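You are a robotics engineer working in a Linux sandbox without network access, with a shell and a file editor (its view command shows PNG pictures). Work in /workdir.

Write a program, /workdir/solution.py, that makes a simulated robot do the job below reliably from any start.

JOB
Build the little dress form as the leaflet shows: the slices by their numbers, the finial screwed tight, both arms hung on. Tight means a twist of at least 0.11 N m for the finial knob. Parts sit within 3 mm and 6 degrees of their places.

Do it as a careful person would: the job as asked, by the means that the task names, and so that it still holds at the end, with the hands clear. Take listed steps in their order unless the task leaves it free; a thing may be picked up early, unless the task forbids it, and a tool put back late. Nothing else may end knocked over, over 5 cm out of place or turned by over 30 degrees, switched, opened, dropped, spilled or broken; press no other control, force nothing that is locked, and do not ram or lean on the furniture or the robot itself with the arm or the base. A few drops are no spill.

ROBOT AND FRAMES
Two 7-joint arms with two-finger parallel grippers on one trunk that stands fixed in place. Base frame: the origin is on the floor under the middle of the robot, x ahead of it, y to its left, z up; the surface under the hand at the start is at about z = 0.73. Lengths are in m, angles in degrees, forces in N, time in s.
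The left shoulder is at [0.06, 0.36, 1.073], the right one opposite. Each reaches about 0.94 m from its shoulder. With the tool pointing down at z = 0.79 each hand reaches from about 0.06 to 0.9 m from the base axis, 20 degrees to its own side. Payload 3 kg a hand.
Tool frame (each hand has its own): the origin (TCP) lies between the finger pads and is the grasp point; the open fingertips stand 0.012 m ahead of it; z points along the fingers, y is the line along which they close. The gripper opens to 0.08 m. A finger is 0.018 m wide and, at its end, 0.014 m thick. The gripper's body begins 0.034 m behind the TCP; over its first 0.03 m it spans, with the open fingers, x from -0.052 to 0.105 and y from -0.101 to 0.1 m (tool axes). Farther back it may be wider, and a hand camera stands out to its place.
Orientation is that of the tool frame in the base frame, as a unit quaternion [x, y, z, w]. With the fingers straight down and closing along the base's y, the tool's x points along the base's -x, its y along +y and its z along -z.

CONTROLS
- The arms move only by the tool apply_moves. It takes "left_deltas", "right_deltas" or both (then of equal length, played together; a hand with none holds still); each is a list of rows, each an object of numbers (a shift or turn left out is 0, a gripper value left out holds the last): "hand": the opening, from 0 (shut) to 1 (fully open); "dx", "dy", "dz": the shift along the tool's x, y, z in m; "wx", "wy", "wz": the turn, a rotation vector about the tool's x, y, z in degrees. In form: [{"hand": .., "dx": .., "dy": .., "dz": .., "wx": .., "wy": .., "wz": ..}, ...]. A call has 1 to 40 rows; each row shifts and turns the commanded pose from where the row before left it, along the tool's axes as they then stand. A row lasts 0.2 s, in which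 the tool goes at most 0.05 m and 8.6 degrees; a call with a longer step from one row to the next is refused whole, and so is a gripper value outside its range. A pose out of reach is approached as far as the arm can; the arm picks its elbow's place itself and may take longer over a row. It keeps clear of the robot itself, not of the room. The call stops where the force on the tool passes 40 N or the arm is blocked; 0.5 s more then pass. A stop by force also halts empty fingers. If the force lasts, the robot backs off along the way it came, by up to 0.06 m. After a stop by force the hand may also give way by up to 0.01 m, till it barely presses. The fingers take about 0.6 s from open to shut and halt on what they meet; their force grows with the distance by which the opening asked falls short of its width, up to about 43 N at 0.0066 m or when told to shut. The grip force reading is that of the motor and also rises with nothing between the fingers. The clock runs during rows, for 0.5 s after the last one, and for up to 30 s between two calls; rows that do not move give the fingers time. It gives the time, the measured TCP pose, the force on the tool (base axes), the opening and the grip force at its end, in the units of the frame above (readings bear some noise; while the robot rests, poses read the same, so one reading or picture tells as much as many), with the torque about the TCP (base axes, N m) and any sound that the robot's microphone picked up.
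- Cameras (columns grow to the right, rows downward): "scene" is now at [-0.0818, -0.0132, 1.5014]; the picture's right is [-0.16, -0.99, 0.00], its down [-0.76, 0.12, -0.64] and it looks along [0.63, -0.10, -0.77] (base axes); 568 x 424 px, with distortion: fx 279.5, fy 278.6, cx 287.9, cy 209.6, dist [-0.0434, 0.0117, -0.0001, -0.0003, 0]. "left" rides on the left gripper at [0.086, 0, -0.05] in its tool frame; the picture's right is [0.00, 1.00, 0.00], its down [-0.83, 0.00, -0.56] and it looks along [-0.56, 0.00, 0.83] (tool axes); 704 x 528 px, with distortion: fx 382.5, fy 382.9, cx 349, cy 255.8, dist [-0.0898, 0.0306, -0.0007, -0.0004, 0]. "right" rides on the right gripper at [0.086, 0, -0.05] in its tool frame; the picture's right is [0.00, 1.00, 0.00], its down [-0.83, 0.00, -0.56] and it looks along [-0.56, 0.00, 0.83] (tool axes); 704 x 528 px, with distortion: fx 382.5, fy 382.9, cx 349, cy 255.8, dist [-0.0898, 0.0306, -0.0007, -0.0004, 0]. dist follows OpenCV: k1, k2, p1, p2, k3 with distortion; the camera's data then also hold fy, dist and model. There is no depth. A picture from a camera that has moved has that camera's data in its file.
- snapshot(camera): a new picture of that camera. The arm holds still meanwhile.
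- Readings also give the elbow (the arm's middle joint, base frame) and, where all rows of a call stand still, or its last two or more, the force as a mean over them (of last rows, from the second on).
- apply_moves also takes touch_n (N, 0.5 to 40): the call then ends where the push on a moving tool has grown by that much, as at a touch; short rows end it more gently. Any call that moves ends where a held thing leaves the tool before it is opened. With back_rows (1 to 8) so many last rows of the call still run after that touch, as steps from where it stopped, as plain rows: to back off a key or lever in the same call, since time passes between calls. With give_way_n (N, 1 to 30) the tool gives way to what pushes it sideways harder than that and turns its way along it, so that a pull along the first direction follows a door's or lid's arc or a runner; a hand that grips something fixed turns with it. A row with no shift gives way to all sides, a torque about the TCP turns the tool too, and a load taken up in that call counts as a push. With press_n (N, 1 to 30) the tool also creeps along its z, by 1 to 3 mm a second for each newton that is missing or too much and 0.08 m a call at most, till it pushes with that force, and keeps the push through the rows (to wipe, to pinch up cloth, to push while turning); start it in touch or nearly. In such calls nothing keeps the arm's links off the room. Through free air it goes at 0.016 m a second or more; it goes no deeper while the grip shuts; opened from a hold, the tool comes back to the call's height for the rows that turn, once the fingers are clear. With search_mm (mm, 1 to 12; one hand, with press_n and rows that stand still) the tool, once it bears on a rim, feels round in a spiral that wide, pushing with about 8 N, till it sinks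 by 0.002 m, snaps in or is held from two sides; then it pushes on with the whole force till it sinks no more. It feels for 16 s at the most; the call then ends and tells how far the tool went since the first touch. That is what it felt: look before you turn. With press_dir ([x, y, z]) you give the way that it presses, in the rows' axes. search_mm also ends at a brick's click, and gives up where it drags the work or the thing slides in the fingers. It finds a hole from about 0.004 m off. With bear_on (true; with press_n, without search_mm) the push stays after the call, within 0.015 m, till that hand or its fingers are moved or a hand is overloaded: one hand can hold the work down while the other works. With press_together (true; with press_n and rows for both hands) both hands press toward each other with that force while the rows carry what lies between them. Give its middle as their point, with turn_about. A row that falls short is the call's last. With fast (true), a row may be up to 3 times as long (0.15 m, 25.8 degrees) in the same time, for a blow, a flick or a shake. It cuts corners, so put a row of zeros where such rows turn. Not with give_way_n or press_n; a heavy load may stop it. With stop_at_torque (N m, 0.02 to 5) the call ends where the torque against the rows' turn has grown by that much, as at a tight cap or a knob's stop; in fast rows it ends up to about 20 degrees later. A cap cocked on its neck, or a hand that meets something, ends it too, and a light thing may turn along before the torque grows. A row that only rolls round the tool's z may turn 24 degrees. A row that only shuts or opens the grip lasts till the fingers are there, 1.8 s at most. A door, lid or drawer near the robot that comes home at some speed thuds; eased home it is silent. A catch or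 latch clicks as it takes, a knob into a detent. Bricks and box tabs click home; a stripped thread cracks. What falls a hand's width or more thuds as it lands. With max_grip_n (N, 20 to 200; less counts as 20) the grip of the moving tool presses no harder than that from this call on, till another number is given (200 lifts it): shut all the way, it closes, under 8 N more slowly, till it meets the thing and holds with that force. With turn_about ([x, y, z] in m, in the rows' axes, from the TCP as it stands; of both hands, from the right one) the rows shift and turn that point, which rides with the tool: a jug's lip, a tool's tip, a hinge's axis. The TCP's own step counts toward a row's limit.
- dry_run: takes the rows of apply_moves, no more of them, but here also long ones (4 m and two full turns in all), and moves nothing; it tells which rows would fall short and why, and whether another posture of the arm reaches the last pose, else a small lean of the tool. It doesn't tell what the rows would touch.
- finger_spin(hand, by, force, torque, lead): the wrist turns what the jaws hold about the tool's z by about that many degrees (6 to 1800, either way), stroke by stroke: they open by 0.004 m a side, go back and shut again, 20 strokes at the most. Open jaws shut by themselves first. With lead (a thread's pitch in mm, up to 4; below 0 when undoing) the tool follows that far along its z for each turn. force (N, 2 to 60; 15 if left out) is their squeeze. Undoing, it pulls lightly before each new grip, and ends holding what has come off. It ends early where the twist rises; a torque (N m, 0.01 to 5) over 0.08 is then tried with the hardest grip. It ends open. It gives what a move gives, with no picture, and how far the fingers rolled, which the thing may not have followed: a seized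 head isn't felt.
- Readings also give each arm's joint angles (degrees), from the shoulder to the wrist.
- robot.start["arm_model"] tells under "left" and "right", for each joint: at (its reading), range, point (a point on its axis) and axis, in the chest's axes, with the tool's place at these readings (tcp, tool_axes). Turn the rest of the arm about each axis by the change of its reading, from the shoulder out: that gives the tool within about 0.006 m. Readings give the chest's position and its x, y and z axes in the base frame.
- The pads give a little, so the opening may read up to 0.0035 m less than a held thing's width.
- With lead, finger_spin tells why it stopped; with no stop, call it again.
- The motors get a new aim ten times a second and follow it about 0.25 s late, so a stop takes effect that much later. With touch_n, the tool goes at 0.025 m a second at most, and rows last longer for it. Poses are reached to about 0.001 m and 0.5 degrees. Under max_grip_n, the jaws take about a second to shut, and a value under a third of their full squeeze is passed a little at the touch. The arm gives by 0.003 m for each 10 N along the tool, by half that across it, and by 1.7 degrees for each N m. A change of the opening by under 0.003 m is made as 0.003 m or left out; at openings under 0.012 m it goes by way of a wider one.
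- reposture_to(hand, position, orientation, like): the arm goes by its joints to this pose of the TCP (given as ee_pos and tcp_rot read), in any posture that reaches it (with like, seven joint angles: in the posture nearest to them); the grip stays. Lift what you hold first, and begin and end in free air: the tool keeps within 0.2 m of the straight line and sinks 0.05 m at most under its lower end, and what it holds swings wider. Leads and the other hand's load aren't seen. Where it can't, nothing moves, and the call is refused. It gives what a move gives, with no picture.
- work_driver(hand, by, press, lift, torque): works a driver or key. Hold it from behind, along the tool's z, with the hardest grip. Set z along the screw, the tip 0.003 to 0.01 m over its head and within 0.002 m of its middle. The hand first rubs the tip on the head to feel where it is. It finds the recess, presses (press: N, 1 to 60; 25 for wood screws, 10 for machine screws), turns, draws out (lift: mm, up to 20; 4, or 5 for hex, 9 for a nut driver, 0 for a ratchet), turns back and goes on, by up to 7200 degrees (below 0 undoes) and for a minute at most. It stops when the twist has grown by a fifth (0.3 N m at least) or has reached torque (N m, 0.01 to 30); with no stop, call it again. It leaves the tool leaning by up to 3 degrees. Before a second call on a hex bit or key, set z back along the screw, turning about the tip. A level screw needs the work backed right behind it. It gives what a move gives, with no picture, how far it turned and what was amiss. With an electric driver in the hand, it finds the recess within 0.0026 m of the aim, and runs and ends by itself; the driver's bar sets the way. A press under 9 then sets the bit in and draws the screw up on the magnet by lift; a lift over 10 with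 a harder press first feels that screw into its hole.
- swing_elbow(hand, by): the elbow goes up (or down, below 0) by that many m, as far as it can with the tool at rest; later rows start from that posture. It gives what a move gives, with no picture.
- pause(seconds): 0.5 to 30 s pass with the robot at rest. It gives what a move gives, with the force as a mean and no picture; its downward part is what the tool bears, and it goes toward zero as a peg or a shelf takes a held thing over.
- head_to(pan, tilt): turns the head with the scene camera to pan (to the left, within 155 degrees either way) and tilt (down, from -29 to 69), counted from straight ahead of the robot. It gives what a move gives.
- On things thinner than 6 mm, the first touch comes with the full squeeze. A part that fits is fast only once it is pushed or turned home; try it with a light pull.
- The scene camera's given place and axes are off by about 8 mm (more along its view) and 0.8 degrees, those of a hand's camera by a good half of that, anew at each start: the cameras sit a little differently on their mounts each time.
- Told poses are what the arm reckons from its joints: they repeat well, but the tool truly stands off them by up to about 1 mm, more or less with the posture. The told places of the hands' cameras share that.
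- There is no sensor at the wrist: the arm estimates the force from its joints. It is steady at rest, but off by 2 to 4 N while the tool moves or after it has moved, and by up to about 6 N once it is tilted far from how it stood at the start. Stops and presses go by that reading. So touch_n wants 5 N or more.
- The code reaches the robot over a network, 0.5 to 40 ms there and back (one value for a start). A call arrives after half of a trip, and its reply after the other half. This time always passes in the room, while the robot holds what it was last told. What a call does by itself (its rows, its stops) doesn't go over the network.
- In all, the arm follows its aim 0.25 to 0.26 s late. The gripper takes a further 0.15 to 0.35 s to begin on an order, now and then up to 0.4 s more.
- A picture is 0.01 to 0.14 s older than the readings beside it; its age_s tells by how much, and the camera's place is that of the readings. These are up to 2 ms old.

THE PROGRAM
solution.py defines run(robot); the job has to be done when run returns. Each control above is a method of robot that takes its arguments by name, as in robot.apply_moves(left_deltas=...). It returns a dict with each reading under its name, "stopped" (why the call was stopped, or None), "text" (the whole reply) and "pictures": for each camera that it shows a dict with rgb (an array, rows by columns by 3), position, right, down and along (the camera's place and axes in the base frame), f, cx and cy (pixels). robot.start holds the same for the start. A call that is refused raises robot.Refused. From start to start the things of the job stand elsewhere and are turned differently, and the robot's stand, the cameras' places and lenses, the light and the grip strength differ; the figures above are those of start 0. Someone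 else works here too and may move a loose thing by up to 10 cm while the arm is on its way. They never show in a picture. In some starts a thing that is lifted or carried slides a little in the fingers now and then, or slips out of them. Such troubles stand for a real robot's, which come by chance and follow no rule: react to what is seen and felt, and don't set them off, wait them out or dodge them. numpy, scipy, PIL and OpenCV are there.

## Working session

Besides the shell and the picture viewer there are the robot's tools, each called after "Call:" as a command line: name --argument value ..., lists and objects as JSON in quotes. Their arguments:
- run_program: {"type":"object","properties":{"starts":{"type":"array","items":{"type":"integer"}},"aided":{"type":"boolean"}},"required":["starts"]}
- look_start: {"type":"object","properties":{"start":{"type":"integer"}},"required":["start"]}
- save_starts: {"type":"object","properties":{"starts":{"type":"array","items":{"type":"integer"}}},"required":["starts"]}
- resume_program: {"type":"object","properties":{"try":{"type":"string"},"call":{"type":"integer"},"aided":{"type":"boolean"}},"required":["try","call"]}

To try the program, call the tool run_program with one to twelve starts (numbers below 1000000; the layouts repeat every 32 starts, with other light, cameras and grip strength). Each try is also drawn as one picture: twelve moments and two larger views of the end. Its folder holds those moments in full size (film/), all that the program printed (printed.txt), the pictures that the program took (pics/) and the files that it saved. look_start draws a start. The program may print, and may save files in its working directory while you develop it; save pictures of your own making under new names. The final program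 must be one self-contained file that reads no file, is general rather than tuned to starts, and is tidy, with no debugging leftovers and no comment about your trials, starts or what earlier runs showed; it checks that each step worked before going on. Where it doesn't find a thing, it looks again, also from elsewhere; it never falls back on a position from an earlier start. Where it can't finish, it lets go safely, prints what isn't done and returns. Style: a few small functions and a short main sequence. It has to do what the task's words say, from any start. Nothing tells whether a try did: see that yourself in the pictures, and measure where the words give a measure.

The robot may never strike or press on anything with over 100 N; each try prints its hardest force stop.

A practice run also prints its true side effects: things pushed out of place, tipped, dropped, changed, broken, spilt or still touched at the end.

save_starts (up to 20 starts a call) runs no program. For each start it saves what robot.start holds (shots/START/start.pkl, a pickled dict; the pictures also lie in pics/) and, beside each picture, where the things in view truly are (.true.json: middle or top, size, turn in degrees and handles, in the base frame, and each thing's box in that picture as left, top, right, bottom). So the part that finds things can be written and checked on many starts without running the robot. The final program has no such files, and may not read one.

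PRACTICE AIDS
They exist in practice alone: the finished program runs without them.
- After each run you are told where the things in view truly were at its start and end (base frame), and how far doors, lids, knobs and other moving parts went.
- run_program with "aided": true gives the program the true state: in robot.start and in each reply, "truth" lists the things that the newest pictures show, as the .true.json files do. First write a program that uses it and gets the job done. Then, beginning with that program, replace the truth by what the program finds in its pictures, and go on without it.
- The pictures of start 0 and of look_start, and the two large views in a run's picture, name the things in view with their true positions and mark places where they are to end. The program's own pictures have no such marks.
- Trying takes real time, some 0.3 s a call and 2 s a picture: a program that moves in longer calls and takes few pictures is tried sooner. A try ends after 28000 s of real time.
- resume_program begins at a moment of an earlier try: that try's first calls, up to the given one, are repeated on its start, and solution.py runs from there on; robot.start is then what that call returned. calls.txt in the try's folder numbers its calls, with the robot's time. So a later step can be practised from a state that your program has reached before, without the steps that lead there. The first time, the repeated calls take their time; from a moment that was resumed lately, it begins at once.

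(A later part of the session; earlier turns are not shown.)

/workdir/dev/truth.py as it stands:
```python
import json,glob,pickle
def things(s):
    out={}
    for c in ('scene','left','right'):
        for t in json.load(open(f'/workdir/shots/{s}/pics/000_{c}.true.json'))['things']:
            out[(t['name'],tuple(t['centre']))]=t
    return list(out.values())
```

```bash
cd /workdir; cat src/k_build.py src/l_main.py; cat dev/z_dev.py dev/e_full.py dev/e8.py dev/e10.py
```

```text
# ---------------------------------------------------------------- building

CARRIERS = {**dict(zip(list(SEATS)[1:], SEATS)), "finial": "neck", **dict.fromkeys(ARMS, "shoulder")}
RIMS = {"neck": 3 * MM, "disc": 8 * MM, "finial": 1.5 * MM, **dict.fromkeys(ARMS, 6.5 * MM)}
TWIST = 0.2


def seats(room, name):
    """The poses in which a part can sit on the form."""
    seat = room.places[CARRIERS[name]] @ inv(SEATS[CARRIERS[name]]) @ SEATS[name]
    return [seat @ turn("z", yaw) for yaw in range(0, 360, 90)] if name == "neck" else twins(name, seat)


def sight(room, name, view, yaws=(0,)):
    """Notes just where a part of the form is."""
    spread, others = (2, 2, 1, 0.1, 0.1, 0.1 if name in ROUND else 2), room.things(name)
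    rating, pose = best_of(judge(name, room.places[name] @ turn("z", yaw), [view], spread, 12, others, 0.5) for yaw in yaws)
    if rating < SEEN:
        raise Trouble("the %s is not seen on the form" % name)
    room.places[name] = placed(turn("z", heading(pose[:3, 0])), pose[:3, 3])


def find_form(room):
    """Looks whether the form has been moved, by its topmost oval part."""
    name = [part for part in room.mounted if part == "stand" or part in SLICES][-1]
    last = room.places[name]
    views, board = look_around(room, last[:3, 3])
    if judge(name, last, views, (2, 2, 1, 1, 1, 4), 10, room.things(name), 0.5)[0] < SEEN:
        level = placed(board, np.r_[last[:2, 3], board[2, 3] + SEATS[name][2, 3]])
        rating, pose = search(name, views, grid_around(level, 0.15, 0.15), level)
        if rating >= SEEN:
            now = placed(last @ turn("z", wrap(heading(pose[:3, 0]) - heading(last[:3, 0]), 180)), np.r_[pose[:2, 3], last[2, 3]])
            room.places.update({part: now @ inv(last) @ room.places[part] for part in room.mounted})


def see_from_side(room, hand):
    """Notes how the arm sits in the fingers, as the other hand's camera sees it beside the shoulder."""
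    view, shoulder, axes = room.other(hand).look(), room.places["shoulder"], room.places["shoulder"][:3, :3]
    view.screens += hand.finger_shapes()
    held = best_of(judge(hand.load, hand.pose @ turn("y", tilt) @ hand.hold, [view], (4, 0.3, 4, 0.5, 5, 0.5), 16,
                         room.things(), 0.5, axes=axes) for tilt in (0, -8, 8, -16, 16))
    seen = judge("shoulder", shoulder, [view], (2, 0.3, 2, 0.1, 0.1, 0.1), 12, room.things("shoulder"), 0.5, axes=axes)
    if min(held[0], seen[0]) >= SEEN:
        hand.hold = inv(hand.pose) @ shoulder @ inv(seen[1]) @ held[1]


def watch(room, hand, seat):
    """Brings an arm over its seat under the eye of the other hand, since it hides its peg from its own."""
    other = room.other(hand)
    for joints in side_views(room, other, seat)[:8]:
        with contextlib.suppress(Trouble):
            travel(room, other, joints)
            break
    for pose in way_to(hand.load, seat)[:2]:
        hand.move(pose @ inv(hand.hold))
        see_from_side(room, hand)
    park(room, other)


def line_up(room, hand):
    """Holds the part just over its seat, looking at both; gives the seat and the tool's way to it."""
    name = hand.load
    reach = Site(room, name, seats(room, name), -MM).reach(hand, hand.grip)
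    if not reach:
        raise Trouble("the %s cannot be brought to its seat" % name)
    approach(room, hand, reach.joints)
    if name in SLICES:
        hand.move(shift(z=0.02) @ hand.aim @ shift(-0.035))
    sight(room, CARRIERS[name], check_hold(hand))
    seat = min(seats(room, name), key=lambda seat: apart(seat, reach.pose))
    if name in ARMS:
        watch(room, hand, seat)
    else:
        hand.move(*(pose @ inv(hand.hold) for pose in way_to(name, seat)[:2]))
        check_hold(hand)
    way = [pose @ inv(hand.hold) for pose in way_to(name, seat)]
    hand.move(way[1], rest=2)
    return seat, way


def drop_on(hand, way):
    """Loosens the grip at the tips of the pegs, so that the squashed slice springs back and slides down."""
    hand.move(shift(z=5.5 * MM) @ way[2], step=2 * MM, rest=2, touch_n=6)
    hand.fingers(hand.grip.width + 2 * MM)
    hand.move(shift(z=-3 * MM) @ way[2], step=2 * MM, touch_n=7)
    hand.move(shift(z=3 * MM) @ hand.aim)


def push_on(hand, way):
    """Lowers the part, and feels for the way in if it stops on the rim; True if it went in."""
    hand.move(shift(z=-2 * MM) @ way[2], step=2 * MM, touch_n=6)
    if (hand.pose - way[2])[2, 3] > RIMS[hand.load]:
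        slanted = {"press_dir": (-hand.pose[2, :3]).tolist()} if angle(hand.pose[:3, 2], -UP) > 4 else {}
        hand.move(rest=4, press_n=10, search_mm=2, **slanted)
    return (hand.pose - way[2])[2, 3] <= RIMS[hand.load]


def fit_on(room, hand):
    """Puts the held part on the form and lets go; gives its seat."""
    for _ in range(3):
        if hand.load == "neck":
            find_socket(room, hand)
        seat, way = line_up(room, hand)
        if hand.load in SLICES:
            drop_on(hand, way)
        if hand.load in SLICES or push_on(hand, way):
            release(room, hand, way[1::-1])
            return seat
        hand.move(*way[1::-1])
    raise Trouble("the %s does not find its way in" % hand.load)


def find_socket(room, hand):
    """Notes how the neck's square socket is turned in the fingers; the other hand's camera looks at it."""
    meet(room, hand, [[turn("z", yaw) @ turn("x", 12) @ turn("z", roll) @ shift(z=-0.19) @ inv(MOUNT)]
                      for yaw in range(0, 360, 45) for roll in range(0, 360, 45)])
    view, ring = room.other(hand).look(), lathe(*[(radius, 0) for radius in (6.5, 7.2, 7.9, 8.6)], count=72) * MM
    pose = fit(SHAPES["neck"], hand.squashed(), [view], (3, 3, 3, 1, 1, 1), 10, squeeze=hand.pose[:3, 1])[0]
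    brightness = view.sample(view.project(apply(pose, ring))).sum(1)
    squareness = brightness @ np.exp(4j * np.arctan2(ring[:, 1], ring[:, 0])) / brightness.sum()
    if abs(squareness) < 0.1:
        raise Trouble("the neck's socket is not seen")
    yaw = turn("z", np.angle(squareness, deg=True) / 4)
    hand.hold, hand.grip = hand.hold @ yaw, hand.grip._replace(pose=inv(yaw) @ hand.grip.pose)


def is_seated(room, name, seat, hand):
    """Sees whether a part sits at its seat: from above, and in doubt from the side, as an arm needs it."""
    views, middle = [], apply(seat, SHAPES[name].middle)
    outward = heading(middle - hand.shoulder)
    broadside = outward + wrap(heading(seat[:3, 1]) - outward, 180)
    for yaw in (None, broadside, outward)[name in ARMS:]:
        views += [hand.look()] if yaw is None else look_from(room, hand, middle, 0.2, yaw, 40)
        rating, pose = refit(name, seat, views, screens=room.things(name)) if views else (0, None)
        if rating >= SEEN:
            skew = max(angle(pose[:3, axis], seat[:3, axis]) for axis in ((2,) if name in ROUND else (0, 2)))
            seated = (abs(pose - seat)[:3, 3] < (4 * MM, 4 * MM, 2 * MM)).all() and skew < 5
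            room.places[name] = seat if seated else pose
            if seated or (rating > CERTAIN and skew > 8):
                return seated
    return False


def mount(room, name):
    """Fetches a part and fits it to the form."""
    if name in room.begun:
        hunt(room, name)
    room.begun.add(name)
    if name in ARMS:
        straighten(room)
    hand = fetch(room, name, seats(room, name))
    if not is_seated(room, name, fit_on(room, hand), hand):
        raise Trouble("the %s did not go into its place" % name)
    room.mounted.append(name)


def come_over(room, name, **options):
    """Brings an open hand over a round part of the form."""
    reaches = cheapest(lying(room, name), **options)
    if not reaches:
        raise Trouble("the %s is out of reach" % name)
    reaches[0].hand.fingers(0.08)
    approach(room, reaches[0].hand, reaches[0].joints)
    return reaches[0]


def tighten(room):
    """Screws the finial down till the twist is reached."""
    hand, grip, pose, _, _ = come_over(room, "finial", suits=lambda grip: grip.cost == 0)
    sight(room, "neck", hand.look())
    seat = placed(pose, seats(room, "finial")[0][:3, 3] - THREAD * UP)
    way = [shift(z=2 * MM) @ step @ grip.pose for step in way_to("finial", seat)]
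    straddle(hand, grip, way)
    for _ in range(6):
        tight = hand.spin(by=1800, lead=1, torque=TWIST)
        hand.move(placed(hand.pose, way[0 if tight else 2][:3, 3]))
        if tight:
            break
    if not (tight and is_seated(room, "finial", seat, hand)):
        raise Trouble("the finial did not go down tight")


def slack(room, hand, yaws):
    """The shift and the turn that would bring the shoulder squarely over the stand; None if it is there."""
    sight(room, "shoulder", hand.look(), yaws)
    stand, shoulder = room.places["stand"], room.places["shoulder"]
    way, twist = (stand - shoulder)[:3, 3] * (1, 1, 0), wrap(heading(stand[:3, 0]) - heading(shoulder[:3, 0]))
    return (way, twist) if norm(way) > 1.2 * MM or abs(twist) > 1.2 else None


def straighten(room):
    """The slices shift and wind up within the play of their pegs; brings them back in line by the neck."""
    hand, grip, pose, _, _ = come_over(room, "neck")
    error = slack(room, hand, range(-20, 21, 5))
    if error:
        straddle(hand, grip, [step @ grip.pose for step in way_to("neck", placed(pose, seats(room, "neck")[0][:3, 3]))])
        hand.fingers(0, max_grip_n=20)
        for _ in range(5):
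            (way, twist), axis, start = error, room.places["shoulder"][:3, 3], hand.aim
            # Turned too far and back, a wound-up stack shares the turn out among its joints.
            yaws = np.r_[0:abs(twist) + 13:3, abs(twist) + np.r_[12:-1:-3]] if abs(twist) > 6 else [abs(twist)]
            hand.move(*(shift(*way) @ about(axis, turn("z", np.sign(twist) * yaw)) @ start for yaw in yaws))
            room.places["shoulder"] = shift(*way) @ room.places["shoulder"] @ turn("z", twist)
            error = slack(room, hand, (-5, 0, 5))
            if not error:
                break
        hand.fingers(grip.width + PLAY)
        hand.move(shift(z=HOVER) @ hand.pose, step=0.01)
    if error and abs(error[1]) > 3:
        raise Trouble("the slices stay twisted")


# ---------------------------------------------------------------- the job

def place_stand(room):
    """Has a close look at the stand, and moves it if the arms could not be hung on where it is."""
    for _ in range(4):
        top = apply(room.places["stand"], SEATS["hem"][:3, 3])
        hand = min(room.hands, key=lambda hand: norm(top - hand.shoulder))
        if not spot(room, "stand", look_from(room, hand, top, 0.17, heading(top - hand.shoulder), 55), hand.board, 0.15):
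            hunt(room, "stand")
        elif serves(room, room.places["stand"]):
            room.mounted.append("stand")
            return
        else:
            move_part(room, "stand", *plan_stand(room))
    raise Trouble("the stand could not be brought within reach")


def make_room(room):
    """Moves the parts away that the growing form would leave no grip on."""
    for name in list(SEATS)[1:]:
        for _ in range(3):
            stand = room.places["stand"]
            nearer = shift(*0.012 * (unit((room.places[name] - stand)[:3, 3]) + UP)) @ stand
            if not cheapest(lying(built_up_to(room, name, nearer), name)) and cheapest(lying(room, name)):
                future = built_up_to(room, name, stand)
                relocate(room, name, Site(future, name, seats(future, name)))


def free_hands(room):
    for hand in room.hands:
        if hand.load:
            set_aside(room, hand)
        hand.fingers(0.08)


def persist(room, step):
    """Does a step; after trouble, frees the hands, looks at the form and starts the step afresh."""
    for attempt in range(ATTEMPTS):
        try:
            if attempt:
                free_hands(room)
            if attempt > 1 and room.mounted:
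                find_form(room)
            return step(room)
        except (Trouble, room.robot.Refused) as trouble:
            print("Trouble:", trouble)
    raise Trouble("no attempt worked")


def stand_clear(room):
    free_hands(room)
    for hand in room.hands:
        park(room, hand)


def mounting(*names):
    return {"mounting the " + name: functools.partial(mount, name=name) for name in names}


ATTEMPTS = 6
STEPS = {"finding the parts": survey, "placing the stand": place_stand, "making room around the stand": make_room,
         **mounting(*SLICES, "neck", "disc", "finial"), "tightening the finial": tighten,
         **mounting(*ARMS), "straightening the form": straighten}


def run(robot):
    room, undone = Room(robot), list(STEPS)
    with contextlib.suppress(Trouble):
        while undone:
            persist(room, STEPS[undone[0]])
            undone.pop(0)
    with contextlib.suppress(Trouble):
        persist(room, stand_clear)
    print("Not done: " + ", ".join(undone) if undone else "The dress form is built.")


# ================================================================ dev wrapper
import pickle, os, time, sys, json, traceback
np.set_printoptions(suppress=True, precision=2, linewidth=220)
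T0 = time.time(); LOG = open("log.txt", "w"); NOW = dict(n=0, truth={}, room=None, t=0)
def log(*a): print("[%d]" % NOW["n"], *a, file=LOG, flush=True)
def six(a, b, m=np.zeros(3)): a, b = unstretched(a, m), unstretched(b, m); return np.r_[(apply(a, m) - apply(b, m)) * 1e3, np.degrees(unscrew(a @ inv(b))[3:])].round(2)
KEY = {'neck': 'form neck', 'disc': 'neck disc', 'stand': 'dress form stand', 'first arm': 'form arm', 'second arm': 'form arm', 'leaflet': 'dress form leaflet'}
def tdiff(name, pose):
    c = [t for t in NOW["truth"].get("last", []) if t["name"].startswith(KEY.get(name, name))]
    if not c or pose is None: return ""
    m = apply(pose, SHAPES[name].middle); t = min(c, key=lambda t: norm(m - t["centre"]))
    return "T %s yaw %.1f tilt %.1f/%s" % (((m - t["centre"]) * 1e3).round(1), wrap(heading(pose[:3, 0]) - t["yaw"]), angle(pose[:3, 2], UP), t["tilt"])
class Proxy:
    def __init__(s, r): s.r, s.start, s.Refused = r, r.start, r.Refused
    def __getattr__(s, k):
        def f(**kw):
            NOW["n"] += 1
            try: r = getattr(s.r, k)(**kw)
            except s.r.Refused as e: NOW["n"] -= 1; log("REFUSED", k, str(e)[:300]); raise
            if k == "snapshot": NOW["truth"]["last"] = r.get("truth") or []; NOW["pic"] = r["pictures"][kw["camera"]]
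            NOW["t"] = r.get("time", NOW["t"])
            x = [l[:260] for l in r["text"].split("\n") if l and not l.startswith(("right_", "left_", "chest", "head", "time", "stops so", "left joints", "right joints"))]
            if x and k != "snapshot": log("  ", k, " | ".join(x))
            return r
        return f
def wrapf(name, after=None, before=None, cls=None):
    f = getattr(cls, name) if cls else globals()[name]
    def g(*a, **k):
        if before: before(*a, **k)
        r = f(*a, **k)
        if after: after(r, *a, **k)
        return r
    setattr(cls, name, g) if cls else globals().__setitem__(name, g)
def F(h): return "F%s M%s gap %.1f/%.0f" % (np.array(h.reply[h.side + "_ft_force"]), np.array(h.reply[h.side + "_wrist_torque"]), h.gap * 1e3, h.reply[h.side + "_grip_force"])
wrapf("move", lambda r, h, *g, **k: log("  move", h.side[0], {a: b for a, b in k.items() if a not in ("step", "rest")}, "err", six(h.pose, g[-1] if g else h.aim), F(h)), cls=Hand)
wrapf("fingers", lambda r, h, gap, **k: log("  fingers %.0f" % (gap * 1e3), k, F(h)) if gap < .079 else None, cls=Hand)
wrapf("travel", lambda r, room, h, q: log("  travel", h.side[0], q.round(), "dq %.1f" % abs(h.joints - q).max(), "t %.0f" % NOW["t"]))
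def state(room): return dict(n=NOW["n"], places=dict(room.places), board=room.board, floor=room.floor, extra={k: v for k, v in room.__dict__.items() if k not in ("places", "board", "floor", "hands", "robot")},
    hands=[{k: v for k, v in h.__dict__.items() if k not in ("robot", "reply")} for h in room.hands])
def save_view(v, h):
    os.makedirs("v", exist_ok=True); p = dict(NOW["pic"]); p["rgb"] = cv2.imencode(".png", p["rgb"])[1]
    pickle.dump(dict(pic=p, pose=v.pose, cast=v.cast, side=h.side, tool=h.pose, gap=h.gap, state=plain(state(NOW["room"])), truth=NOW["truth"]["last"]), open("v/%d.pkl" % NOW["n"], "wb"))
def plain(s):
    for h in s["hands"]: h["grip"] = h["grip"] and tuple(h["grip"])
    return s
wrapf("look", lambda v, h: save_view(v, h), cls=Hand)
DEPTH = [0]
def _s(*a, **k): DEPTH[0] += 1
def _e(r, kind, *a, **k): DEPTH[0] -= 1; log("  search", kind, "%.2f" % r[0], tdiff(kind, r[1]))
wrapf("search", _e, _s)
wrapf("judge", lambda r, kind, pose, *a, **k: DEPTH[0] or log("  judge", kind, "%.2f" % r[0], six(r[1], pose, SHAPES[kind].middle), tdiff(kind, r[1])))
def gd(r): return "%s w%.0f tilt %.0f cost %.2f" % (r.hand.side, r.grip.width * 1e3, np.degrees(np.arcsin((r.pose @ r.grip.pose)[2, 0])), r.cost + r.grip.cost)
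wrapf("take", None, lambda room, name, r: log("TAKE", name, gd(r)))
wrapf("put_down", None, lambda room, r: log("PUT", r.pose[:3, 3], gd(r)))
wrapf("hunt", None, lambda room, name: log("HUNT", name))
wrapf("spin", lambda r, h, **k: log("  spin", r, repr(h.stopped), F(h)), cls=Hand)
wrapf("push_on", lambda r, h, way: log("HEIGHT", ((h.pose - way[2])[:3, 3] * 1e3).round(1)))
wrapf("drop_on", lambda r, h, way: log("HEIGHT", ((h.pose - way[2])[:3, 3] * 1e3).round(1)))
wrapf("is_seated", lambda r, room, name, *a: log("SEATED", name, r))
wrapf("see_hold", lambda r, h, *v: log("  hold", (unscrew(h.hold @ h.grip.pose) * [1e3, 1e3, 1e3, 57.3, 57.3, 57.3]).round(2)))
def mark(tag):
    log("MARK", tag, "real %.0f" % (time.time() - T0)); pickle.dump(plain(state(NOW["room"])), open("state_%d.pkl" % NOW["n"], "wb"))
def restore(room, path):
    s = pickle.load(open(path, "rb")); room.places, room.board, room.floor = s["places"], s["board"], s["floor"]; room.__dict__.update(s["extra"])
    for h, d in zip(room.hands, s["hands"]): h.__dict__.update(d); h.grip = h.grip and Grip(*h.grip)
    NOW["n"] = s.get("n", 42)
def start(robot, path=None):
    robot = Proxy(robot); room = NOW["room"] = Room(robot)
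    if path: restore(room, path)
    return robot, room
_assume = Hand.assume
def _a(h, q):
    q0 = h.joints
    try: _assume(h, q)
    except Exception:
        log("ASSUME FAIL from", q0, "want", q.round(1), "got", h.joints, "stopped", h.stopped, six(h.pose, h.forward(q)[2])); raise
Hand.assume = _a

def guarded(f):
    def g(robot):
        try: f(robot)
        except Exception:
            log(traceback.format_exc()); print("EXC", repr(sys.exc_info()[1])[:200], "call", NOW["n"])
    return g
wrapf("refit", lambda r, kind, pose, *a, **k: (DEPTH.__setitem__(0, DEPTH[0] - 1), log("  refit", kind, "%.2f" % r[0], "s %.3f" % np.linalg.det(r[1]), six(r[1], pose, SHAPES[kind].middle), tdiff(kind, r[1]))), _s)
wrapf("slack", lambda r, *a: log("SLACK", r and ((r[0] * 1e3).round(1), round(r[1], 1))))
wrapf("see_from_side", lambda r, room, h: log("  sidehold", (unscrew(h.hold @ h.grip.pose) * [1e3, 1e3, 1e3, 57.3, 57.3, 57.3]).round(2)))
wrapf("push", None, lambda room, name: log("PRINT PUSH", name))
wrapf("clings", lambda r, h: r and log("PRINT CLINGS"))

_init = Room.__init__
def _i(s, robot): _init(s, robot); NOW["room"] = s
Room.__init__ = _i
def _p(room, step): log("STEP", [k for k, v in STEPS.items() if v is step], "t %.0f" % NOW["t"])
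wrapf("persist", lambda r, room, step: mark("done"), _p)
_print = print
def print(*a, **k):
    if "file" not in k: log("PRINT", *a)
    if "file" in k or not str(a[0]).startswith("Trouble"): _print(*a, **k)
_run = run
@guarded
def run(robot): _run(Proxy(robot))

@guarded
def run(robot):
    if robot.start["time"] == 0: return _run(Proxy(robot))
    path, first = open("/workdir/dev/resume.txt").read().split("\n")[:2]
    robot, room = start(robot, "/workdir/runs/" + path)
    for step in list(STEPS)[list(STEPS).index(first):]: persist(room, STEPS[step])
    persist(room, stand_clear)

_fit_on = fit_on; TOSSED = set(); RNG = [None]
def fit_on(room, hand):
    name = hand.load
    if RNG[0] is None: RNG[0] = np.random.default_rng(int(abs(room.board[0, 3]) * 1e6))
    rng = RNG[0]
    if name not in TOSSED and (TOSSED.add(name) or rng.uniform() < (0.4 if name in SLICES else 0.9)):
        reach = Site(room, name, seats(room, name), -MM).reach(hand, hand.grip)
        if reach:
            park(room, room.other(hand)); path = [hand.joints] + room.route(hand, reach.joints)
            d = np.r_[0, np.cumsum([span(a, b) for a, b in zip(path, path[1:])])]; at = rng.uniform(0.05, 0.85) * d[-1]
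            for q in [q for q, s in zip(path[1:], d[1:]) if s < at] + [np.array([np.interp(at, d, c) for c in np.array(path).T])]:
                for via in np.linspace(hand.joints, q, int(np.max(abs(q - hand.joints) / STRIDES)) + 2)[1:]: hand.assume(via)
            log("PRINT TOSS", name, apply(inv(room.board), hand.pose[:3, 3]) * 1e3, "from stand %.0f" % (1e3 * norm((hand.pose - room.places["stand"])[:2, 3])))
            hand.fingers(0.08); room.robot.pause(seconds=2)
            raise Trouble("tossed")
    return _fit_on(room, hand)
```

```bash
cd /workdir; cat dev/core.py dev/t60.py dev/sm2.sh dev/L.sh dev/mk.sh dev/ed.py; ls; ls tries 2>/dev/null | tail -15
```

```text
import glob,os,pickle,time,sys
_files=[f for f in sorted(glob.glob('/workdir/src/[a-y]_*.py'))]
exec(compile(''.join(open(f).read() for f in _files),'all','exec'))
from mont import mont
np.set_printoptions(suppress=True,precision=2,linewidth=200)
def overlay(v,items,size=None,zoom=None,screens=(),out=600):
    """items: list of (shape,pose[,color])"""
    pts=[v.project(apply(it[1],v.outline(it[0],it[1],screens)[0])) for it in items]
    allp=np.concatenate(pts) if sum(map(len,pts)) else np.array([[0,0],[700,520.]])
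    c=(allp.min(0)+allp.max(0))/2; s=size or np.ptp(allp,axis=0).max()*1.15+16; k=out/s
    A=np.array([[k,0,out/2-k*c[0]],[0,k,out/2-k*c[1]]])
    im=cv2.warpAffine(np.ascontiguousarray(v.rgb[...,::-1]).clip(0,255).astype(np.uint8),A,(out,out),flags=cv2.INTER_CUBIC)
    for it,p in zip(items,pts):
        for q in p: cv2.circle(im,tuple(int(round(x*8)) for x in A@np.r_[q,1]),8,it[2] if len(it)>2 else (255,255,0),-1,cv2.LINE_AA,3)
    return im
def tpose(t,name=None):
    sh=SHAPES[name]
    return shift(*t['centre'])@turn('z',t['yaw'])@shift(*-sh.middle)
def diff(a,b,shape=None):
    m=np.zeros(3) if shape is None else shape.middle
    return np.r_[(apply(a,m)-apply(b,m))*1e3,np.degrees(unscrew(a@inv(b))[3:])]
def tcp(l,h):
    T=shift(*l[h+'_ee_pos']); T[:3,:3]=Rotation.from_quat(l[h+'_tcp_rot']).as_matrix(); return T
def hand_view(h,pic,l,corr=np.eye(4)):
    T=placed(told_pose(pic)@inv(MOUNT),np.array(l[h+'_ee_pos'])); g=l[h+'_finger_gap']/2
    return View(pic,T@MOUNT@corr,None,[(FINGER,T@turn('z',a)@shift(y=g)) for a in (0,180)])
KEY={'neck':'form neck','disc':'neck disc','stand':'dress form stand','arm':'form arm','board':'green work','leaflet':'dress form leaflet'}
def tr(truth,n): return [t for t in truth if t['name'].startswith(KEY.get(n,n))]
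STARTS=[1,4,5,8,9,11,15,16,20,25,26,28]
def old_survey(s):
    out,truth=pickle.load(open(f'/workdir/runs/007_start{s}/survey.pkl','rb')); C=pickle.load(open('/workdir/dev/cal.pkl','rb'))[s]
    V=[hand_view(*o,C[o[0]+'c']) for o in out[1:]]; sv=View(out[0][1],told_pose(out[0][1])); B=C['leftB']
    sv.pose=B@inv(fit(SHAPES['board'],find_board([sv]),[sv],(20,20,10,1,1,2))[0])@sv.pose
    for W in (V[:5],V[5:],[sv]):
        c=colour_cast(W,B)
        for v in W: v.cast=c
    return sv,V,B,truth
def loadv(run,n):
    d=pickle.load(open(sorted(glob.glob(f'/workdir/runs/{run}*/v/{n}.pkl'),key=len)[0],'rb')); p=d['pic']; p['rgb']=cv2.imdecode(p['rgb'],1)
    d['v']=View(p,d['pose'],d['cast'],[(FINGER,d['tool']@turn('z',a)@shift(y=d['gap']/2)) for a in (0,180)])
    d['hand']=d['state']['hands'][d['side']=='right']; d['places']=d['state']['places']
    return d
def mkhand(side):
    h=Hand.__new__(Hand); Arm.__init__(h,1 if side=='left' else -1); h.side=side; h.gap=.08; h.load=None; h.joints=h.rest; return h
def mkroom():
    R=Room.__new__(Room); R.hands=[mkhand('left'),mkhand('right')]; R.places,R.mounted,R.tried,R.begun={},[],Counter(),set(); return R
def load_room(run,n):
    f=sorted(glob.glob(f'/workdir/runs/{run}*/state_{n}.pkl'),key=len); s=pickle.load(open(f[0],'rb')) if f else loadv(run,n)['state']; room=mkroom()
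    room.places,room.board,room.floor=s['places'],s['board'],s['floor']; room.__dict__.update(s['extra'])
    for h,d in zip(room.hands,s['hands']): h.__dict__.update(d); h.grip=h.grip and Grip(*h.grip)
    return room
def calls(run): return sorted(int(f[:-4]) for f in os.listdir(sorted(glob.glob(f'/workdir/runs/{run}*/v'),key=len)[0]))
def load_survey(run):
    C=calls(run); H=next(h for h in (loadv(run,n)['state']['hands'] for n in C[8:]) if h[1]['cast'] is not None); V=[]; T={}
    for n in C:
        d=loadv(run,n)
        if d['state']['hands'][1]['cast'] is not None and d['state']['floor']<.8: break
        h=H[d['side']=='right']; v=d['v']; v.pose=d['tool']@h['mount']; v.cast=h['cast']; V.append(v); T.update({t['name']:t for t in d['truth']})
    return V,d['state']['board'],list(T.values())
def why(S,h,g,pose=None):
    R=S.room; pose=S.poses[0] if pose is None else pose; tool=pose@g.pose
    tools=[st@g.pose for st in way_to(S.name,pose)]; boxes=hand_boxes(min(g.width+PLAY,.08)); o={}
    for n,P in R.places.items():
        b=np.c_[apply(P,SHAPES[n].points),np.full(len(SHAPES[n].points),0 if n==S.name else SHAPES[n].spacing)]; fl=R.floor; R.floor=0
        c=[R.hand_clearance(t,boxes,b) for t in tools]; R.floor=fl
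        if min(c)<.008: o[n]=(np.array(c)*1e3).round(1)
    q,st=h.postures(tools)
    return 'z%s floor %.1f %s IK %s arm %s'%(tool[:3,2].round(2),1e3*R.hand_clearance(tools[-1],boxes,np.zeros((0,4))),o,q is not None,q is not None and round(1e3*R.arm_clearance(h.forward(q[-1]),S.others)))
from t15 import *
R=load_room('041_start7',calls('041_start7')[-1]); n=ARMS[0]; L=lying(R,n); G=Site(R,n,seats(R,n))
for i in range(22): print(i,why(L,R.hands[1],GRIPS[n][i]),'\n      G',why(G,R.hands[1],GRIPS[n][i]))
#!/bin/bash
for d in $(ls -d /workdir/runs/$1*); do echo "== $(basename $d) $(grep MARK $d/log.txt | tail -1)"; grep "PRINT\|PUT\|SEATED.*False\|Error\|crack\|left the\|slid\|blocked\|leant\|force passed" $d/log.txt | grep -v "tossed\|ASSUME" | sed 's/PRINT //; s/Trouble: //; s/ tilt.*//; s/\.[0-9][0-9]*\( *\)/\1/g; s/  */ /g' | cut -c1-${2:-90} | head -${3:-60} | tr '\n' ';'; echo; done
#!/bin/bash
cd /workdir/dev; ./lg.sh $1 | awk -F'[][]' -v a=$2 -v b=$3 '$2>=a && $2<=b' | grep -v "travel\|fingers 8" | cut -c1-${4:-170}
#!/bin/bash
# usage: mk.sh [devfiles...]   -> /workdir/solution.py
cd /workdir/dev; cat ../src/[a-y]_*.py "$@" > /workdir/solution.py
python3 -m py_compile /workdir/solution.py
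def sub(p,a,b):
    p='/workdir/'+p; s=open(p).read(); assert s.count(a)==1,(p,a,s.count(a)); open(p,'w').write(s.replace(a,b))
def between(p,a,b,new):
    p='/workdir/'+p; s=open(p).read(); i=s.index(a); j=s.index(b,i+1) if b else len(s); open(p,'w').write(s[:i]+new+s[j:])
__pycache__
dev
pics
runs
shots
solution.py
src
start0
```

```bash
cd /workdir; cat src/c_shape.py src/f_search.py
```

```text
# ---------------------------------------------------------------- the look of things (in mm)

def oval(a, front, back, z, count=32):
    """The outline of a slice; its front is toward -y."""
    around = np.arange(count) * 2 * np.pi / count
    x, y = (np.sign(v) * abs(v) ** 0.8 for v in (np.cos(around), np.sin(around)))
    return np.c_[a * x, np.where(y < 0, front, back) * y, np.full(count, z)]


def lathe(*profile, x=0.0, y=0.0, count=20):
    """The points of a round body, from its (radius, height) pairs."""
    around = np.arange(count) * 2 * np.pi / count
    return np.array([(x + r * np.cos(a), y + r * np.sin(a), z) for r, z in profile for a in around])


def block(xs, ys, zs):
    return np.array(list(itertools.product(xs, ys, zs)), float)


def square(half, zs, x=0.0):
    return block((x - half, x + half), (-half, half), zs)


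class Shape:
    """Convex pieces, each a material and its corners, with points along their edges and skin."""

    def __init__(self, pieces, spacing=1.5):
        self.spacing, self.planes, edges, skin = spacing * MM, [], [], []
        for material, corners in pieces:
            hull = ConvexHull(corners * MM)
            self.planes.append(np.unique(hull.equations.round(7), axis=0))
            edges += self.edge_points(hull, self.spacing)
            skin += [(*row, material) for row in self.skin_points(hull, 1.6 * self.spacing)]
        self.edges = np.array(edges)
        skin = list(itertools.compress(skin, self.depth(np.array([row[0] for row in skin])) < 2e-5))
        self.points, self.normals, self.materials = (np.array(column) for column in zip(*skin))
        self.corners = np.concatenate([corners for _, corners in pieces]) * MM
        self.boxes = np.array([(corners.min(0), corners.max(0)) for _, corners in pieces]) * MM
        self.box = np.array([self.corners.min(0), self.corners.max(0)])
        self.middle, self.radius = self.box.mean(0), norm(np.ptp(self.box, axis=0)) / 2
        self.cell = min(self.radius / 8, 0.015)
        self.sparse = self.points[np.unique((self.points / self.cell).round(), axis=0, return_index=True)[1]]

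    @staticmethod
    def edge_points(hull, spacing):
        """Rows of a point, the way its edge runs and the normals of the faces beside it."""
        rows = []
        for face, corner in np.ndindex(hull.neighbors.shape):
            normals = hull.equations[[face, hull.neighbors[face, corner]], :3]
            if face < hull.neighbors[face, corner] and normals[0] @ normals[1] < 0.99999:
                a, b = hull.points[np.delete(hull.simplices[face], corner)]
                count = max(1, round(norm(b - a) / spacing))
                rows += [(a + (b - a) * (i + 0.5) / count, unit(b - a), *normals) for i in range(count)]
        return rows

    @staticmethod
    def skin_points(hull, spacing):
        """Evenly spread points on the faces, each with its normal."""
        a, b, c = hull.points[hull.simplices].transpose(1, 0, 2)
        areas = np.cumsum(norm(np.cross(b - a, c - a), axis=1)) / 2
        face = np.searchsorted(areas, np.arange(0, areas[-1], spacing ** 2))
        shares = np.outer(np.arange(len(face)), (0.7549, 0.5698)) % 1
        u, v = np.where(shares.sum(1, keepdims=True) > 1, 1 - shares, shares).T[..., None]
        return zip(a[face] + u * (b - a)[face] + v * (c - a)[face], hull.equations[face, :3])

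    def depth(self, points):
        """How deep the points lie inside."""
        return -np.min([(points @ p[:, :3].T + p[:, 3]).max(1) for p in self.planes], axis=0)

    def hides(self, eye, points, slack=0.4 * MM):
        """Which of the points the shape hides from the eye."""
        hidden, length = np.zeros(len(points), bool), norm(points - eye, axis=1)
        for planes in self.planes:
            rate = (points - eye) @ planes[:, :3].T + 1e-12
            cross = -(planes[:, :3] @ eye + planes[:, 3] + 5e-5) / rate
            enter = np.where(rate < 0, cross, 0).max(1)
            hidden |= (enter < np.where(rate > 0, cross, 9).min(1)) & (enter < 1 - slack / length)
        return hidden


OUTLINES = np.array([(43, 26, 29), (44, 27, 30), (40, 25, 27), (32, 22, 21), (33, 23, 21),
                     (37, 29, 23), (40, 33, 25), (46, 25, 24), (50, 19, 20)], float)
SLICES = {"hem": "purple", "hip": "blue", "belly": "teal", "waist": "red",
          "midriff": "lime", "rib": "orange", "bust": "pink", "shoulder": "yellow"}


def pegs(z):
    return [("wood", lathe((r, z), (r, z + 6.7), (r - 1.2, z + 7.9), x=x)) for x, r in ((14, 5.65), (-14, 3.85))]


def slice_shape(number, colour):
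    def section(z, extra=0.0):
        return oval(*(OUTLINES[number - 1] * (20 - z) + OUTLINES[number] * z) / 20 + extra, z)

    pieces = [("linen", np.r_[section(0), section(20)]),
              (colour, np.r_[section(7.1, 0.2), section(12.7, 0.2)])]
    pieces += [("black", lathe((r, -0.1), (r, 1), x=x)) for x, r in ((14, 5.9), (-14, 4.1))]
    if number < len(SLICES):
        return Shape(pieces + pegs(20) + [(colour, lathe((7.4, 19), (7.4, 20.1), y=-12.5))])
    return Shape(pieces + [("black", square(4.3, (19, 20.1), x)) for x in (-37, 37)]
                 + [("wood", square(6, (20, 30))), (colour, lathe((7.4, 19), (7.4, 20.1), x=-19))])


SHAPES = {name: slice_shape(i + 1, colour) for i, (name, colour) in enumerate(SLICES.items())}
SHAPES["stand"] = Shape([("walnut", np.r_[oval(*OUTLINES[0], 68), oval(*OUTLINES[0], 75)]),
                         ("black", lathe((65, 0), (65, 8), (14, 20), count=40)),
                         ("black", lathe((9, 20), (9, 68)))] + pegs(75))
SHAPES["neck"] = Shape([("linen", lathe((15.5, 0), (12.45, 26), count=32)),
                        ("brass", lathe((2.95, 26), (2.95, 38.5), (2.1, 39.8), count=12)), ("black", square(6.25, (-0.1, 1)))])
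SHAPES["disc"] = Shape([("walnut", lathe((14.35, 0), (14.35, 4.6), count=32))])
SHAPES["finial"] = Shape([("brass", lathe((7.8, 0), (7.5, 3), (5, 6))),
                          ("brass", lathe((5, 6), (10.5, 11.1), (11, 20), (5.9, 26.4), (0.3, 29))),
                          ("brass", lathe((3.2, -0.1), (3.2, 1), count=12))])
ARMS = ("first arm", "second arm")
SHAPES[ARMS[0]] = SHAPES[ARMS[1]] = Shape([
    ("linen", np.concatenate([lathe((1.5, 0), (3.7, 2), (4.4, 5.5), (3.7, 9), (1.5, 11), x=x, y=y, count=8)
                              for x in (-3.9, 27) for y in (-5.4, 5.4)])),
    ("linen", lathe((8, 7), (11, 3), (8.5, -82), (7.5, -85), (5.5, -86.4), x=25.5)),
    ("wood", square(4, (-16, 1)))])
SHAPES["board"] = Shape([("green", block((-165, 165), (-440, 440), (-9, 0)))], 8)
SHAPES["rack"] = Shape([("wood", np.r_[oval(50, 12, 12, 0), oval(50, 12, 12, 95)])], 2)
SHAPES["leaflet"] = Shape([("paper", np.r_[block((-96, -93), (-210, 210), (4,)), block((43, 46), (-210, 210), (265,))]),
                           ("paper", block((-96, 96), (-210, 210), (0, 3)))], 5)
FINGER = Shape([("black", block((-10, 10), (-0.5, 15.5), (-7, 13))),
                ("paper", np.r_[block((-10, 10), (7, 16), (-5,)), block((-12, 12), (11, 29), (-24, -40))])], 6)


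# ---------------------------------------------------------------- finding parts

# For each kind of part: the materials that give it away, the main one first, and the ways it can lie, the usual one first.
UPRIGHT, ON_SIDE = np.eye(4), [turn("x", 90), turn("x", -90)]
KINDS = {name: (("linen", colour), [UPRIGHT, turn("x", 161), turn("x", -161), *ON_SIDE]) for name, colour in SLICES.items()}
KINDS.update(stand=(("walnut",), [UPRIGHT]), disc=(("walnut",), [UPRIGHT]),
             neck=(("linen", "brass"), [UPRIGHT, turn("y", 97)]), finial=(("brass",), [turn("y", 78), UPRIGHT]))
KINDS.update({arm: (("linen",), [*ON_SIDE, turn("y", -73)]) for arm in ARMS})
SEEN, CERTAIN = 0.3, 0.5
ROUND = ("neck", "disc", "finial")
LIMB = np.array([0.0255, 0, 0])


def settled(shape, pose, board):
    """The pose lowered onto the board or the table; over the board's edge the shape leans."""
    pose = inv(board) @ pose
    pose = shift(z=-apply(pose, shape.corners)[:, 2].min()) @ pose
    points, middle, (bottom, half) = apply(pose, shape.corners), apply(pose, shape.middle), SHAPES["board"].box
    axis = np.argmax(abs(middle[:2]) - half[:2])
    outward = np.eye(3)[axis] * np.sign(middle[axis])
    overhang = points[points[:, 2] < MM] @ outward - half[axis]
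    if overhang.min() > 0:
        return board @ shift(z=bottom[2]) @ pose
    if abs(middle[axis]) > half[axis]:
        lean = np.arcsin(-bottom[2] / max(overhang.max(), 25 * MM)) * np.cross(UP, outward)
        pose = screw(np.r_[outward * half[axis], lean]) @ shift(*-outward * half[axis]) @ pose
    return board @ pose


def at_rest(shape, pose, board):
    """A part that is seen nearly flat on the board or the table lies quite flat."""
    middle = apply(pose, shape.middle)
    flat = settled(shape, shift(*middle) @ turn("z", heading(pose[:3, 0])) @ shift(*-shape.middle), board)
    return flat if angle(flat[:3, 2], pose[:3, 2]) < 7 and norm(apply(flat, shape.middle) - middle) < 3 * MM else pose


def colour_match(kind, pose, views, shifts=np.zeros((1, 3)), screens=()):
    """How well the pictures show a part's materials on it and not around it, for each shift of it (0 to 1)."""
    shape, found, around = SHAPES[kind], {}, [np.zeros((len(shifts), 1))]
    points, normals = apply(pose, shape.points), shape.normals @ pose[:3, :3].T
    for view in views:
        def likeness(chosen, material):
            chosen = chosen[::len(chosen) // 30 + 1]
            chosen = chosen[view.shows(chosen, screens)]
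            return view.sample(view.project(chosen + shifts[:, None]), view.likeness(material))

        facing = (normals * unit(view.pose[:3, 3] - points)).sum(1)
        for material in np.unique(shape.materials[facing > 0.35]):
            found.setdefault(material, []).append(likeness(points[(facing > 0.35) & (shape.materials == material)], material))
        halo = (points + 3 * MM * normals)[abs(facing) < 0.2]
        beyond = apply(inv(pose), 3 * halo - 2 * view.pose[:3, 3])
        around.append(likeness(halo[~shape.hides(inv(pose)[:3] @ view.pose[:, 3], beyond)], KINDS[kind][0][0]))
    found = [values for values in map(np.hstack, found.values()) if values.shape[1] > 2] or [np.zeros((len(shifts), 1))]
    match = np.average([np.log(values.mean(1) + 0.03) for values in found], 0, [values.shape[1] for values in found])
    return np.exp(match) * (1 - 0.6 * np.hstack(around).mean(1))


def colour_spots(kind, rest, views, area, board, others):
    """The places in an area (a grid of points) above which the most of a part's materials show."""
    shape, votes = SHAPES[kind], []
    points = apply(shift(z=-apply(rest, shape.corners)[:, 2].min()) @ rest, shape.points)
    for material in KINDS[kind][0]:
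        own = points[(shape.materials == material) & (shape.normals @ rest[2, :3] > -0.3)]
        plane, total, count = area + own[:, 2].mean() * UP, 0, 0.3
        for view in views:
            weight = view.frames(plane) * (0.3 / norm(plane - view.pose[:3, 3], axis=2)).clip(0, 1) ** 3
            total, count = total + weight * view.sample(view.project(plane), view.likeness(material)), count + weight
        size = 0.7 * points[:, :2].std(0).mean() * (1 + len(votes)) / norm(area[0, 1] - area[0, 0])
        votes.append(cv2.GaussianBlur(total / count * (apply(inv(board), area)[..., 0] > TABLE_FRONT), (0, 0), size))
    strength = np.prod(np.add(votes, 0.002), axis=0)
    peaks = (strength == cv2.dilate(strength, np.ones((9, 9)))) & (votes[0] > 0.05)
    for other, pose in others:
        peaks[peaks] = other.depth(apply(inv(pose), area[peaks] + 0.01 * UP)) < -4 * MM
    strength = strength[peaks]
    return area[peaks][np.argsort(-strength)[:min(6, np.sum(strength > 0.05 * strength.max(initial=0)))]]


def overlap(kind, pose, others):
    """The greatest share of a part that would lie inside another thing."""
    points = apply(pose, SHAPES[kind].sparse)
    return max((np.mean(shape.depth(apply(inv(place), points)) > MM) for shape, place in others
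                if norm(apply(place, shape.middle) - points[0]) < shape.radius + 2 * SHAPES[kind].radius), default=0)


def judge(kind, pose, views, spread, reach=8, screens=(), trust=0.0, **options):
    """Fits a part to the pictures; gives how well they bear it out (0 to 1), and its pose.

    trust: the least that its colours count for, where the part is expected but may lie in deep shade.
    """
    pose, edges = fit(SHAPES[kind], pose, views, spread, reach, screens, **options)
    colours = colour_match(kind, pose, views, screens=[(SHAPES[kind], pose), *screens])[0]
    return edges * max(trust, colours) * (overlap(kind, pose, screens) < 0.15), pose


def nearest(views, point, count=3):
    seeing = [view for view in views if view.frames(point, 20) and view.shows(point[None])[0]]
    return sorted(seeing, key=lambda view: norm(view.pose[:3, 3] - point))[:count]


def sweep(kind, rest, spot, views, board, yaws, step):
    """For each yaw of a part that lies near a spot: the best match of its colours, and the pose."""
    shape, shifts, guesses = SHAPES[kind], block(range(-4, 5), range(-4, 5), (0,)) * step, []
    for yaw in (0,) if kind in ROUND and abs(rest[2, 2]) > 0.9 else yaws:
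        pose = shift(*spot) @ turn("z", yaw) @ rest @ shift(*-shape.middle)
        match = colour_match(kind, settled(shape, pose, board), views, shifts)
        guesses.append((match.max(), settled(shape, shift(*shifts[match.argmax()]) @ pose, board)))
    return guesses


def best_of(guesses):
    return max(guesses, key=lambda guess: guess[0], default=(0.0, None))


def lookalikes(kind, pose):
    """The pose and those that look much the same: an oval part front to back, an arm rolled about its limb."""
    if kind in ARMS:
        return [pose @ about(LIMB, turn("z", roll)) for roll in range(0, 360, 30)]
    return [pose @ about(SHAPES[kind].middle, turn("z", yaw)) for yaw in (0, 180)[:1 + (kind not in ROUND)]]


def climb(kind, pose, views, screens):
    """Tips and shifts a part, in ever smaller steps, till its colours match best."""
    shape, shifts = SHAPES[kind], block(*[(0, -1, 1)] * 3)
    for degrees, axis in itertools.product((20, 14, 10, 7, 5), "xyz"):
        steps = shifts * np.radians(degrees) * shape.radius / 4
        poses = [pose @ about(shape.middle, turn(axis, sign * degrees)) for sign in (0, -1, 1)]
        match = np.array([colour_match(kind, tipped, views, steps, screens) for tipped in poses])
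        best, step = np.unravel_index(match.argmax(), match.shape)
        pose = shift(*steps[step]) @ poses[best]
    return pose


def refit(kind, pose, views, screens=(), **options):
    """Fits a part that may have shifted and tipped a good deal; gives its rating and pose."""
    def tried(guess):
        return judge(kind, guess, views, (4, 4, 4, 10, 10, 10), 14, screens, **options)

    found = judge(kind, pose, views, (2, 2, 2, 4, 4, 4), 14, screens, **options)
    if found[0] < CERTAIN:
        found = best_of([found, tried(climb(kind, pose, views, screens))])
    lots = np.random.default_rng(0).normal(0, (0.004,) * 3 + (0.2,) * 3, (20, 6))
    for lot in np.r_[lots, lots / 3]:
        if found[0] < CERTAIN:
            found = best_of([found, tried((found[1] if found[0] > 0.2 else pose) @ about(SHAPES[kind].middle, screw(lot)))])
    return found


def guesses_at(kind, rest, views, area, board, others):
    """For a part that lies in one way: at each likely spot, the poses that match the pictures' colours best."""
    shape, least = SHAPES[kind], 0.1
    for spot in colour_spots(kind, rest, views, area, board, others):
        close, yaws = nearest(views, spot + 0.02 * UP, 2), range(0, 360, 15 if kind in ARMS else 45)
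        match, pose = best_of(sweep(kind, rest, spot, close, board, yaws, 2 * MM + shape.radius / 14))
        if match > least:
            turned = sweep(kind, rest, apply(pose, shape.middle), close, board, range(0, 360, 12), 1.5 * MM)
            matches = np.array([match for match, _ in turned])
            crests = (matches == maximum_filter1d(matches, 5, mode="wrap")) & (matches >= 0.7 * matches.max())
            least = max(least, 0.4 * matches.max())
            yield [turned[index][1] for index in np.argsort(-matches) if crests[index]][:3]


def search(kind, views, area, board, others=()):
    """Looks for a part within an area (a grid of points) among other things; gives its rating and pose."""
    def close(pose):
        return nearest(views, apply(pose, SHAPES[kind].middle))

    def tried(pose):
        rating, pose = judge(kind, pose, close(pose), (5, 5, 3, 4, 4, 10), 8, others)
        return rating * (overlap(kind, pose, others) < 0.05), pose

    found, rough = [], []
    for poses in (poses for rest in KINDS[kind][1] for poses in guesses_at(kind, rest, views, area, board, others)):
        found += map(tried, poses)
        rough.append(poses[0])
        if best_of(found)[0] > CERTAIN + 0.15 * (kind not in SLICES):
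            break
    for pose in rough:
        if best_of(found)[0] < CERTAIN:
            found.append(tried(climb(kind, pose, close(pose), others)))
    rating, pose = best_of(found)
    for _ in range(2):
        rating, pose = best_of(map(tried, lookalikes(kind, pose))) if rating else (0, None)
        if 0.1 < rating < CERTAIN:
            rating, pose = tried(refit(kind, pose, close(pose), others)[1])
    return rating, pose


def find_leaflet(view, board):
    """The leaflet stands behind the board, where it hides the table's wood; gives its rating and pose."""
    face = block((0,), np.arange(-0.245, 0.25, 0.014), np.arange(-0.021, 0.12, 0.014))
    outside = np.where((abs(face[:, 1]) > 0.21) | (face[:, 2] < 0), 1, -1)
    shifts, guesses = block(np.arange(-0.12, 0.15, 0.01), np.arange(-0.3, 0.3, 0.01), (0,)), []
    for yaw in range(-24, 25, 3):
        pose = board @ shift(0.33, 0, TABLE_Z - BOARD_Z) @ turn("z", yaw)
        points = apply(pose @ shift(-0.096, 0, 0.004) @ turn("y", 28), face) + shifts[:, None]
        match = np.sqrt(view.sample(view.project(points), view.likeness("wood"))) @ outside
        guesses.append((match.max(), shift(*shifts[match.argmax()]) @ pose))
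    return best_of(fit(SHAPES["leaflet"], pose, [view], (20, 20, 2, 0.5, 0.5, 4), 10)[::-1]
                   for _, pose in sorted(guesses, key=lambda guess: -guess[0])[:4])


def refit_leaflet(pose, views):
    """The leaflet's pose as closer views show it, if they do."""
    pose = shift(*pose[:2, 3], TABLE_Z) @ turn("z", heading(pose[:3, 0]))
    fits = [fit(SHAPES["leaflet"], pose @ shift(x), views, (15, 15, 0.3, 0.1, 0.1, 3), 20)[::-1] for x in (-0.025, 0, 0.025)]
    return best_of([(CERTAIN, pose), *fits])[1]


def grid_around(pose, depth, width):
    x, y = np.meshgrid(np.arange(-depth, depth, 4 * MM), np.arange(-width, width, 4 * MM))
    return apply(pose, np.dstack([x, y, np.zeros_like(x)]))
```

```bash
cd /workdir/dev; ./sm2.sh 041_start7; ./sm2.sh 041_start18; cat t15.py | head -50
```

```text
== 041_start7 [856] MARK done real 2015
[102] TOSS hip [ 15 -3 246] from stand 89;[262] TOSS midriff [ -3 -129 241] from stand 39;[363] TOSS bust [ 27 43 225] from stand 138;[466] TOSS neck [-127 -140 192] from stand 131;[547] TOSS disc [-110 -2 125] from stand 136;[610] TOSS finial [-72 82 249] from stand 185;[702] PUSH first arm;[702] no grip is found for the first arm;[719] PUSH first arm;[719] no grip is found for the first arm;[746] PUSH first arm;[746] no grip is found for the first arm;[773] PUSH first arm;[773] no grip is found for the first arm;[812] PUSH first arm;[812] no grip is found for the first arm;[851] PUSH first arm;[851] no grip is found for the first arm;[856] Not done: mounting the first arm, mounting the second arm, straightening the form;
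== 041_start18 [879] MARK done real 1763
[55] PUT [ 0 -0 0] left w30;[185] TOSS waist [ 71 99 206] from stand 111;[217] PUT [0 0 0] left w44;[276] TOSS midriff [ 3 -30 268] from stand 36;[344] TOSS rib [ 46 419 138] from stand 419;[480] TOSS neck [ -59 -100 269] from stand 129;[588] TOSS finial [-35 174 201] from stand 182;[698] TOSS first arm [ 115 -232 274] from stand 253;[790] it found no way there; nothing moved;[791] PUT [ 0 -0 0] left w22;[791] it found no way there; nothing moved;[792] PUT [ 0 -0 0] left w22;[903] TOSS second arm [ 165 -379 334] from stand 408;[946] PUT [ 0 -0 0] right w27;RecursionError: maximum recursion depth exceeded;RecursionError: maximum recursion depth exceeded;RecursionError: maximum recursion depth exceeded;[1503] EXC RecursionError('maximum recursion depth exceeded') call 1503;
from core import *
from truth import things
def room_of(s,rng):
    T=things(s); R=mkroom(); b=tr(T,'board')[0]
    B=shift(*b['centre'][:2],BOARD_Z)@turn('z',wrap(b['yaw'],90)); R.board=B; R.floor=BOARD_Z
    lf=tr(T,'leaflet'); R.places['leaflet']=shift(*lf[0]['centre'][:2],TABLE_Z)@turn('z',wrap(lf[0]['yaw'],90)) if lf else B@shift(.31,0,-.009)
    R.places['rack']=B@shift(.1,-.355)@turn('z',90)
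    for i,a in enumerate(ARMS): R.places[a]=R.places['rack']@turn('z',180*i)@shift(.037,0,.095)
    for n in ['stand']+list(SLICES)+['neck','disc','finial']:
        t=tr(T,n)
        if not t: continue
        t=t[0]; rest=turn('y',t['tilt']) if t['tilt']>60 else np.eye(4)
        R.places[n]=settled(SHAPES[n],shift(*t['centre'])@turn('z',rng.uniform(0,360) if t['tilt']>60 else t['yaw'])@rest@shift(*-SHAPES[n].middle),B)
    R.places['disc']=B@shift(-.115,0,.0085)
    return R
def desc(r): 
    z=(r.pose@r.grip.pose); return '%s w%.0f t%.0f'%(r.hand.side[0],r.grip.width*1e3,np.degrees(np.arcsin(z[2,0])))
def carry(R,r,g,n):
    h=r.hand; R.route(h,r.joints); h.joints=r.joints; h.load=n; h.hold=inv(r.grip.pose); h.gap=r.grip.width
    try: R.route(h,g.joints); h.load=None; h.gap=.08; R.places[n]=g.pose; h.joints=g.joints; R.route(h,h.rest)
    finally: h.joints=h.rest; h.load=None; h.gap=.08
if __name__=='__main__':
  for s in [int(a) for a in sys.argv[1:]] or range(32):
    R=room_of(s,np.random.default_rng(s)); o=[]; t0=time.time(); S=R.places['stand']
    if not serves(R,S):
        try: r=plan_stand(R); g=r[1].pose; o.append('STAND %s %s'%(diff(g,S)[[0,1,5]].round(),desc(r[0]))); carry(R,*r,'stand'); S=g
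        except Trouble as e: o.append(str(e))
    for n in list(SEATS)[1:]:
        if n not in R.places: o.append(n+' unseen'); continue
        F=built_up_to(R,n,S)
        try:
            if not cheapest(lying(F,n)):
                r=plan_stopover(R,n,Site(F,n,seats(F,n))); o.append('PRE %s %s'%(n,desc(r[0]))); carry(R,*r,n)
        except Trouble as e: o.append('PRE %s FAIL %s'%(n,e))
    for n in list(SEATS)[1:]:
        if n in R.places:
          try:
            d=''; G=Site(R,n,seats(R,n)); r=cheapest(lying(R,n),G,suits=exact)
            if not r:
                r=plan_stopover(R,n,G); d=desc(r[0])+' => '; carry(R,*r,n); r=cheapest(lying(R,n),G,suits=exact)
            carry(R,*r,n); d+=desc(r[0])
            if '=>' in d: o.append('%s %s'%(n[:4],d))
          except Trouble as e: o.append('%s FAIL %s'%(n,e))
        R.places[n]=S@SEATS[n]
        if n=='finial' and not cheapest(lying(R,n),suits=lambda g:g.cost==0): o.append('NO SPIN')
        if n in('finial',ARMS[1]) and not cheapest(lying(R,'neck')): o.append('NO NECK')
    print(s,'%.0fs'%(time.time()-t0),' | '.join(o),flush=True)
```

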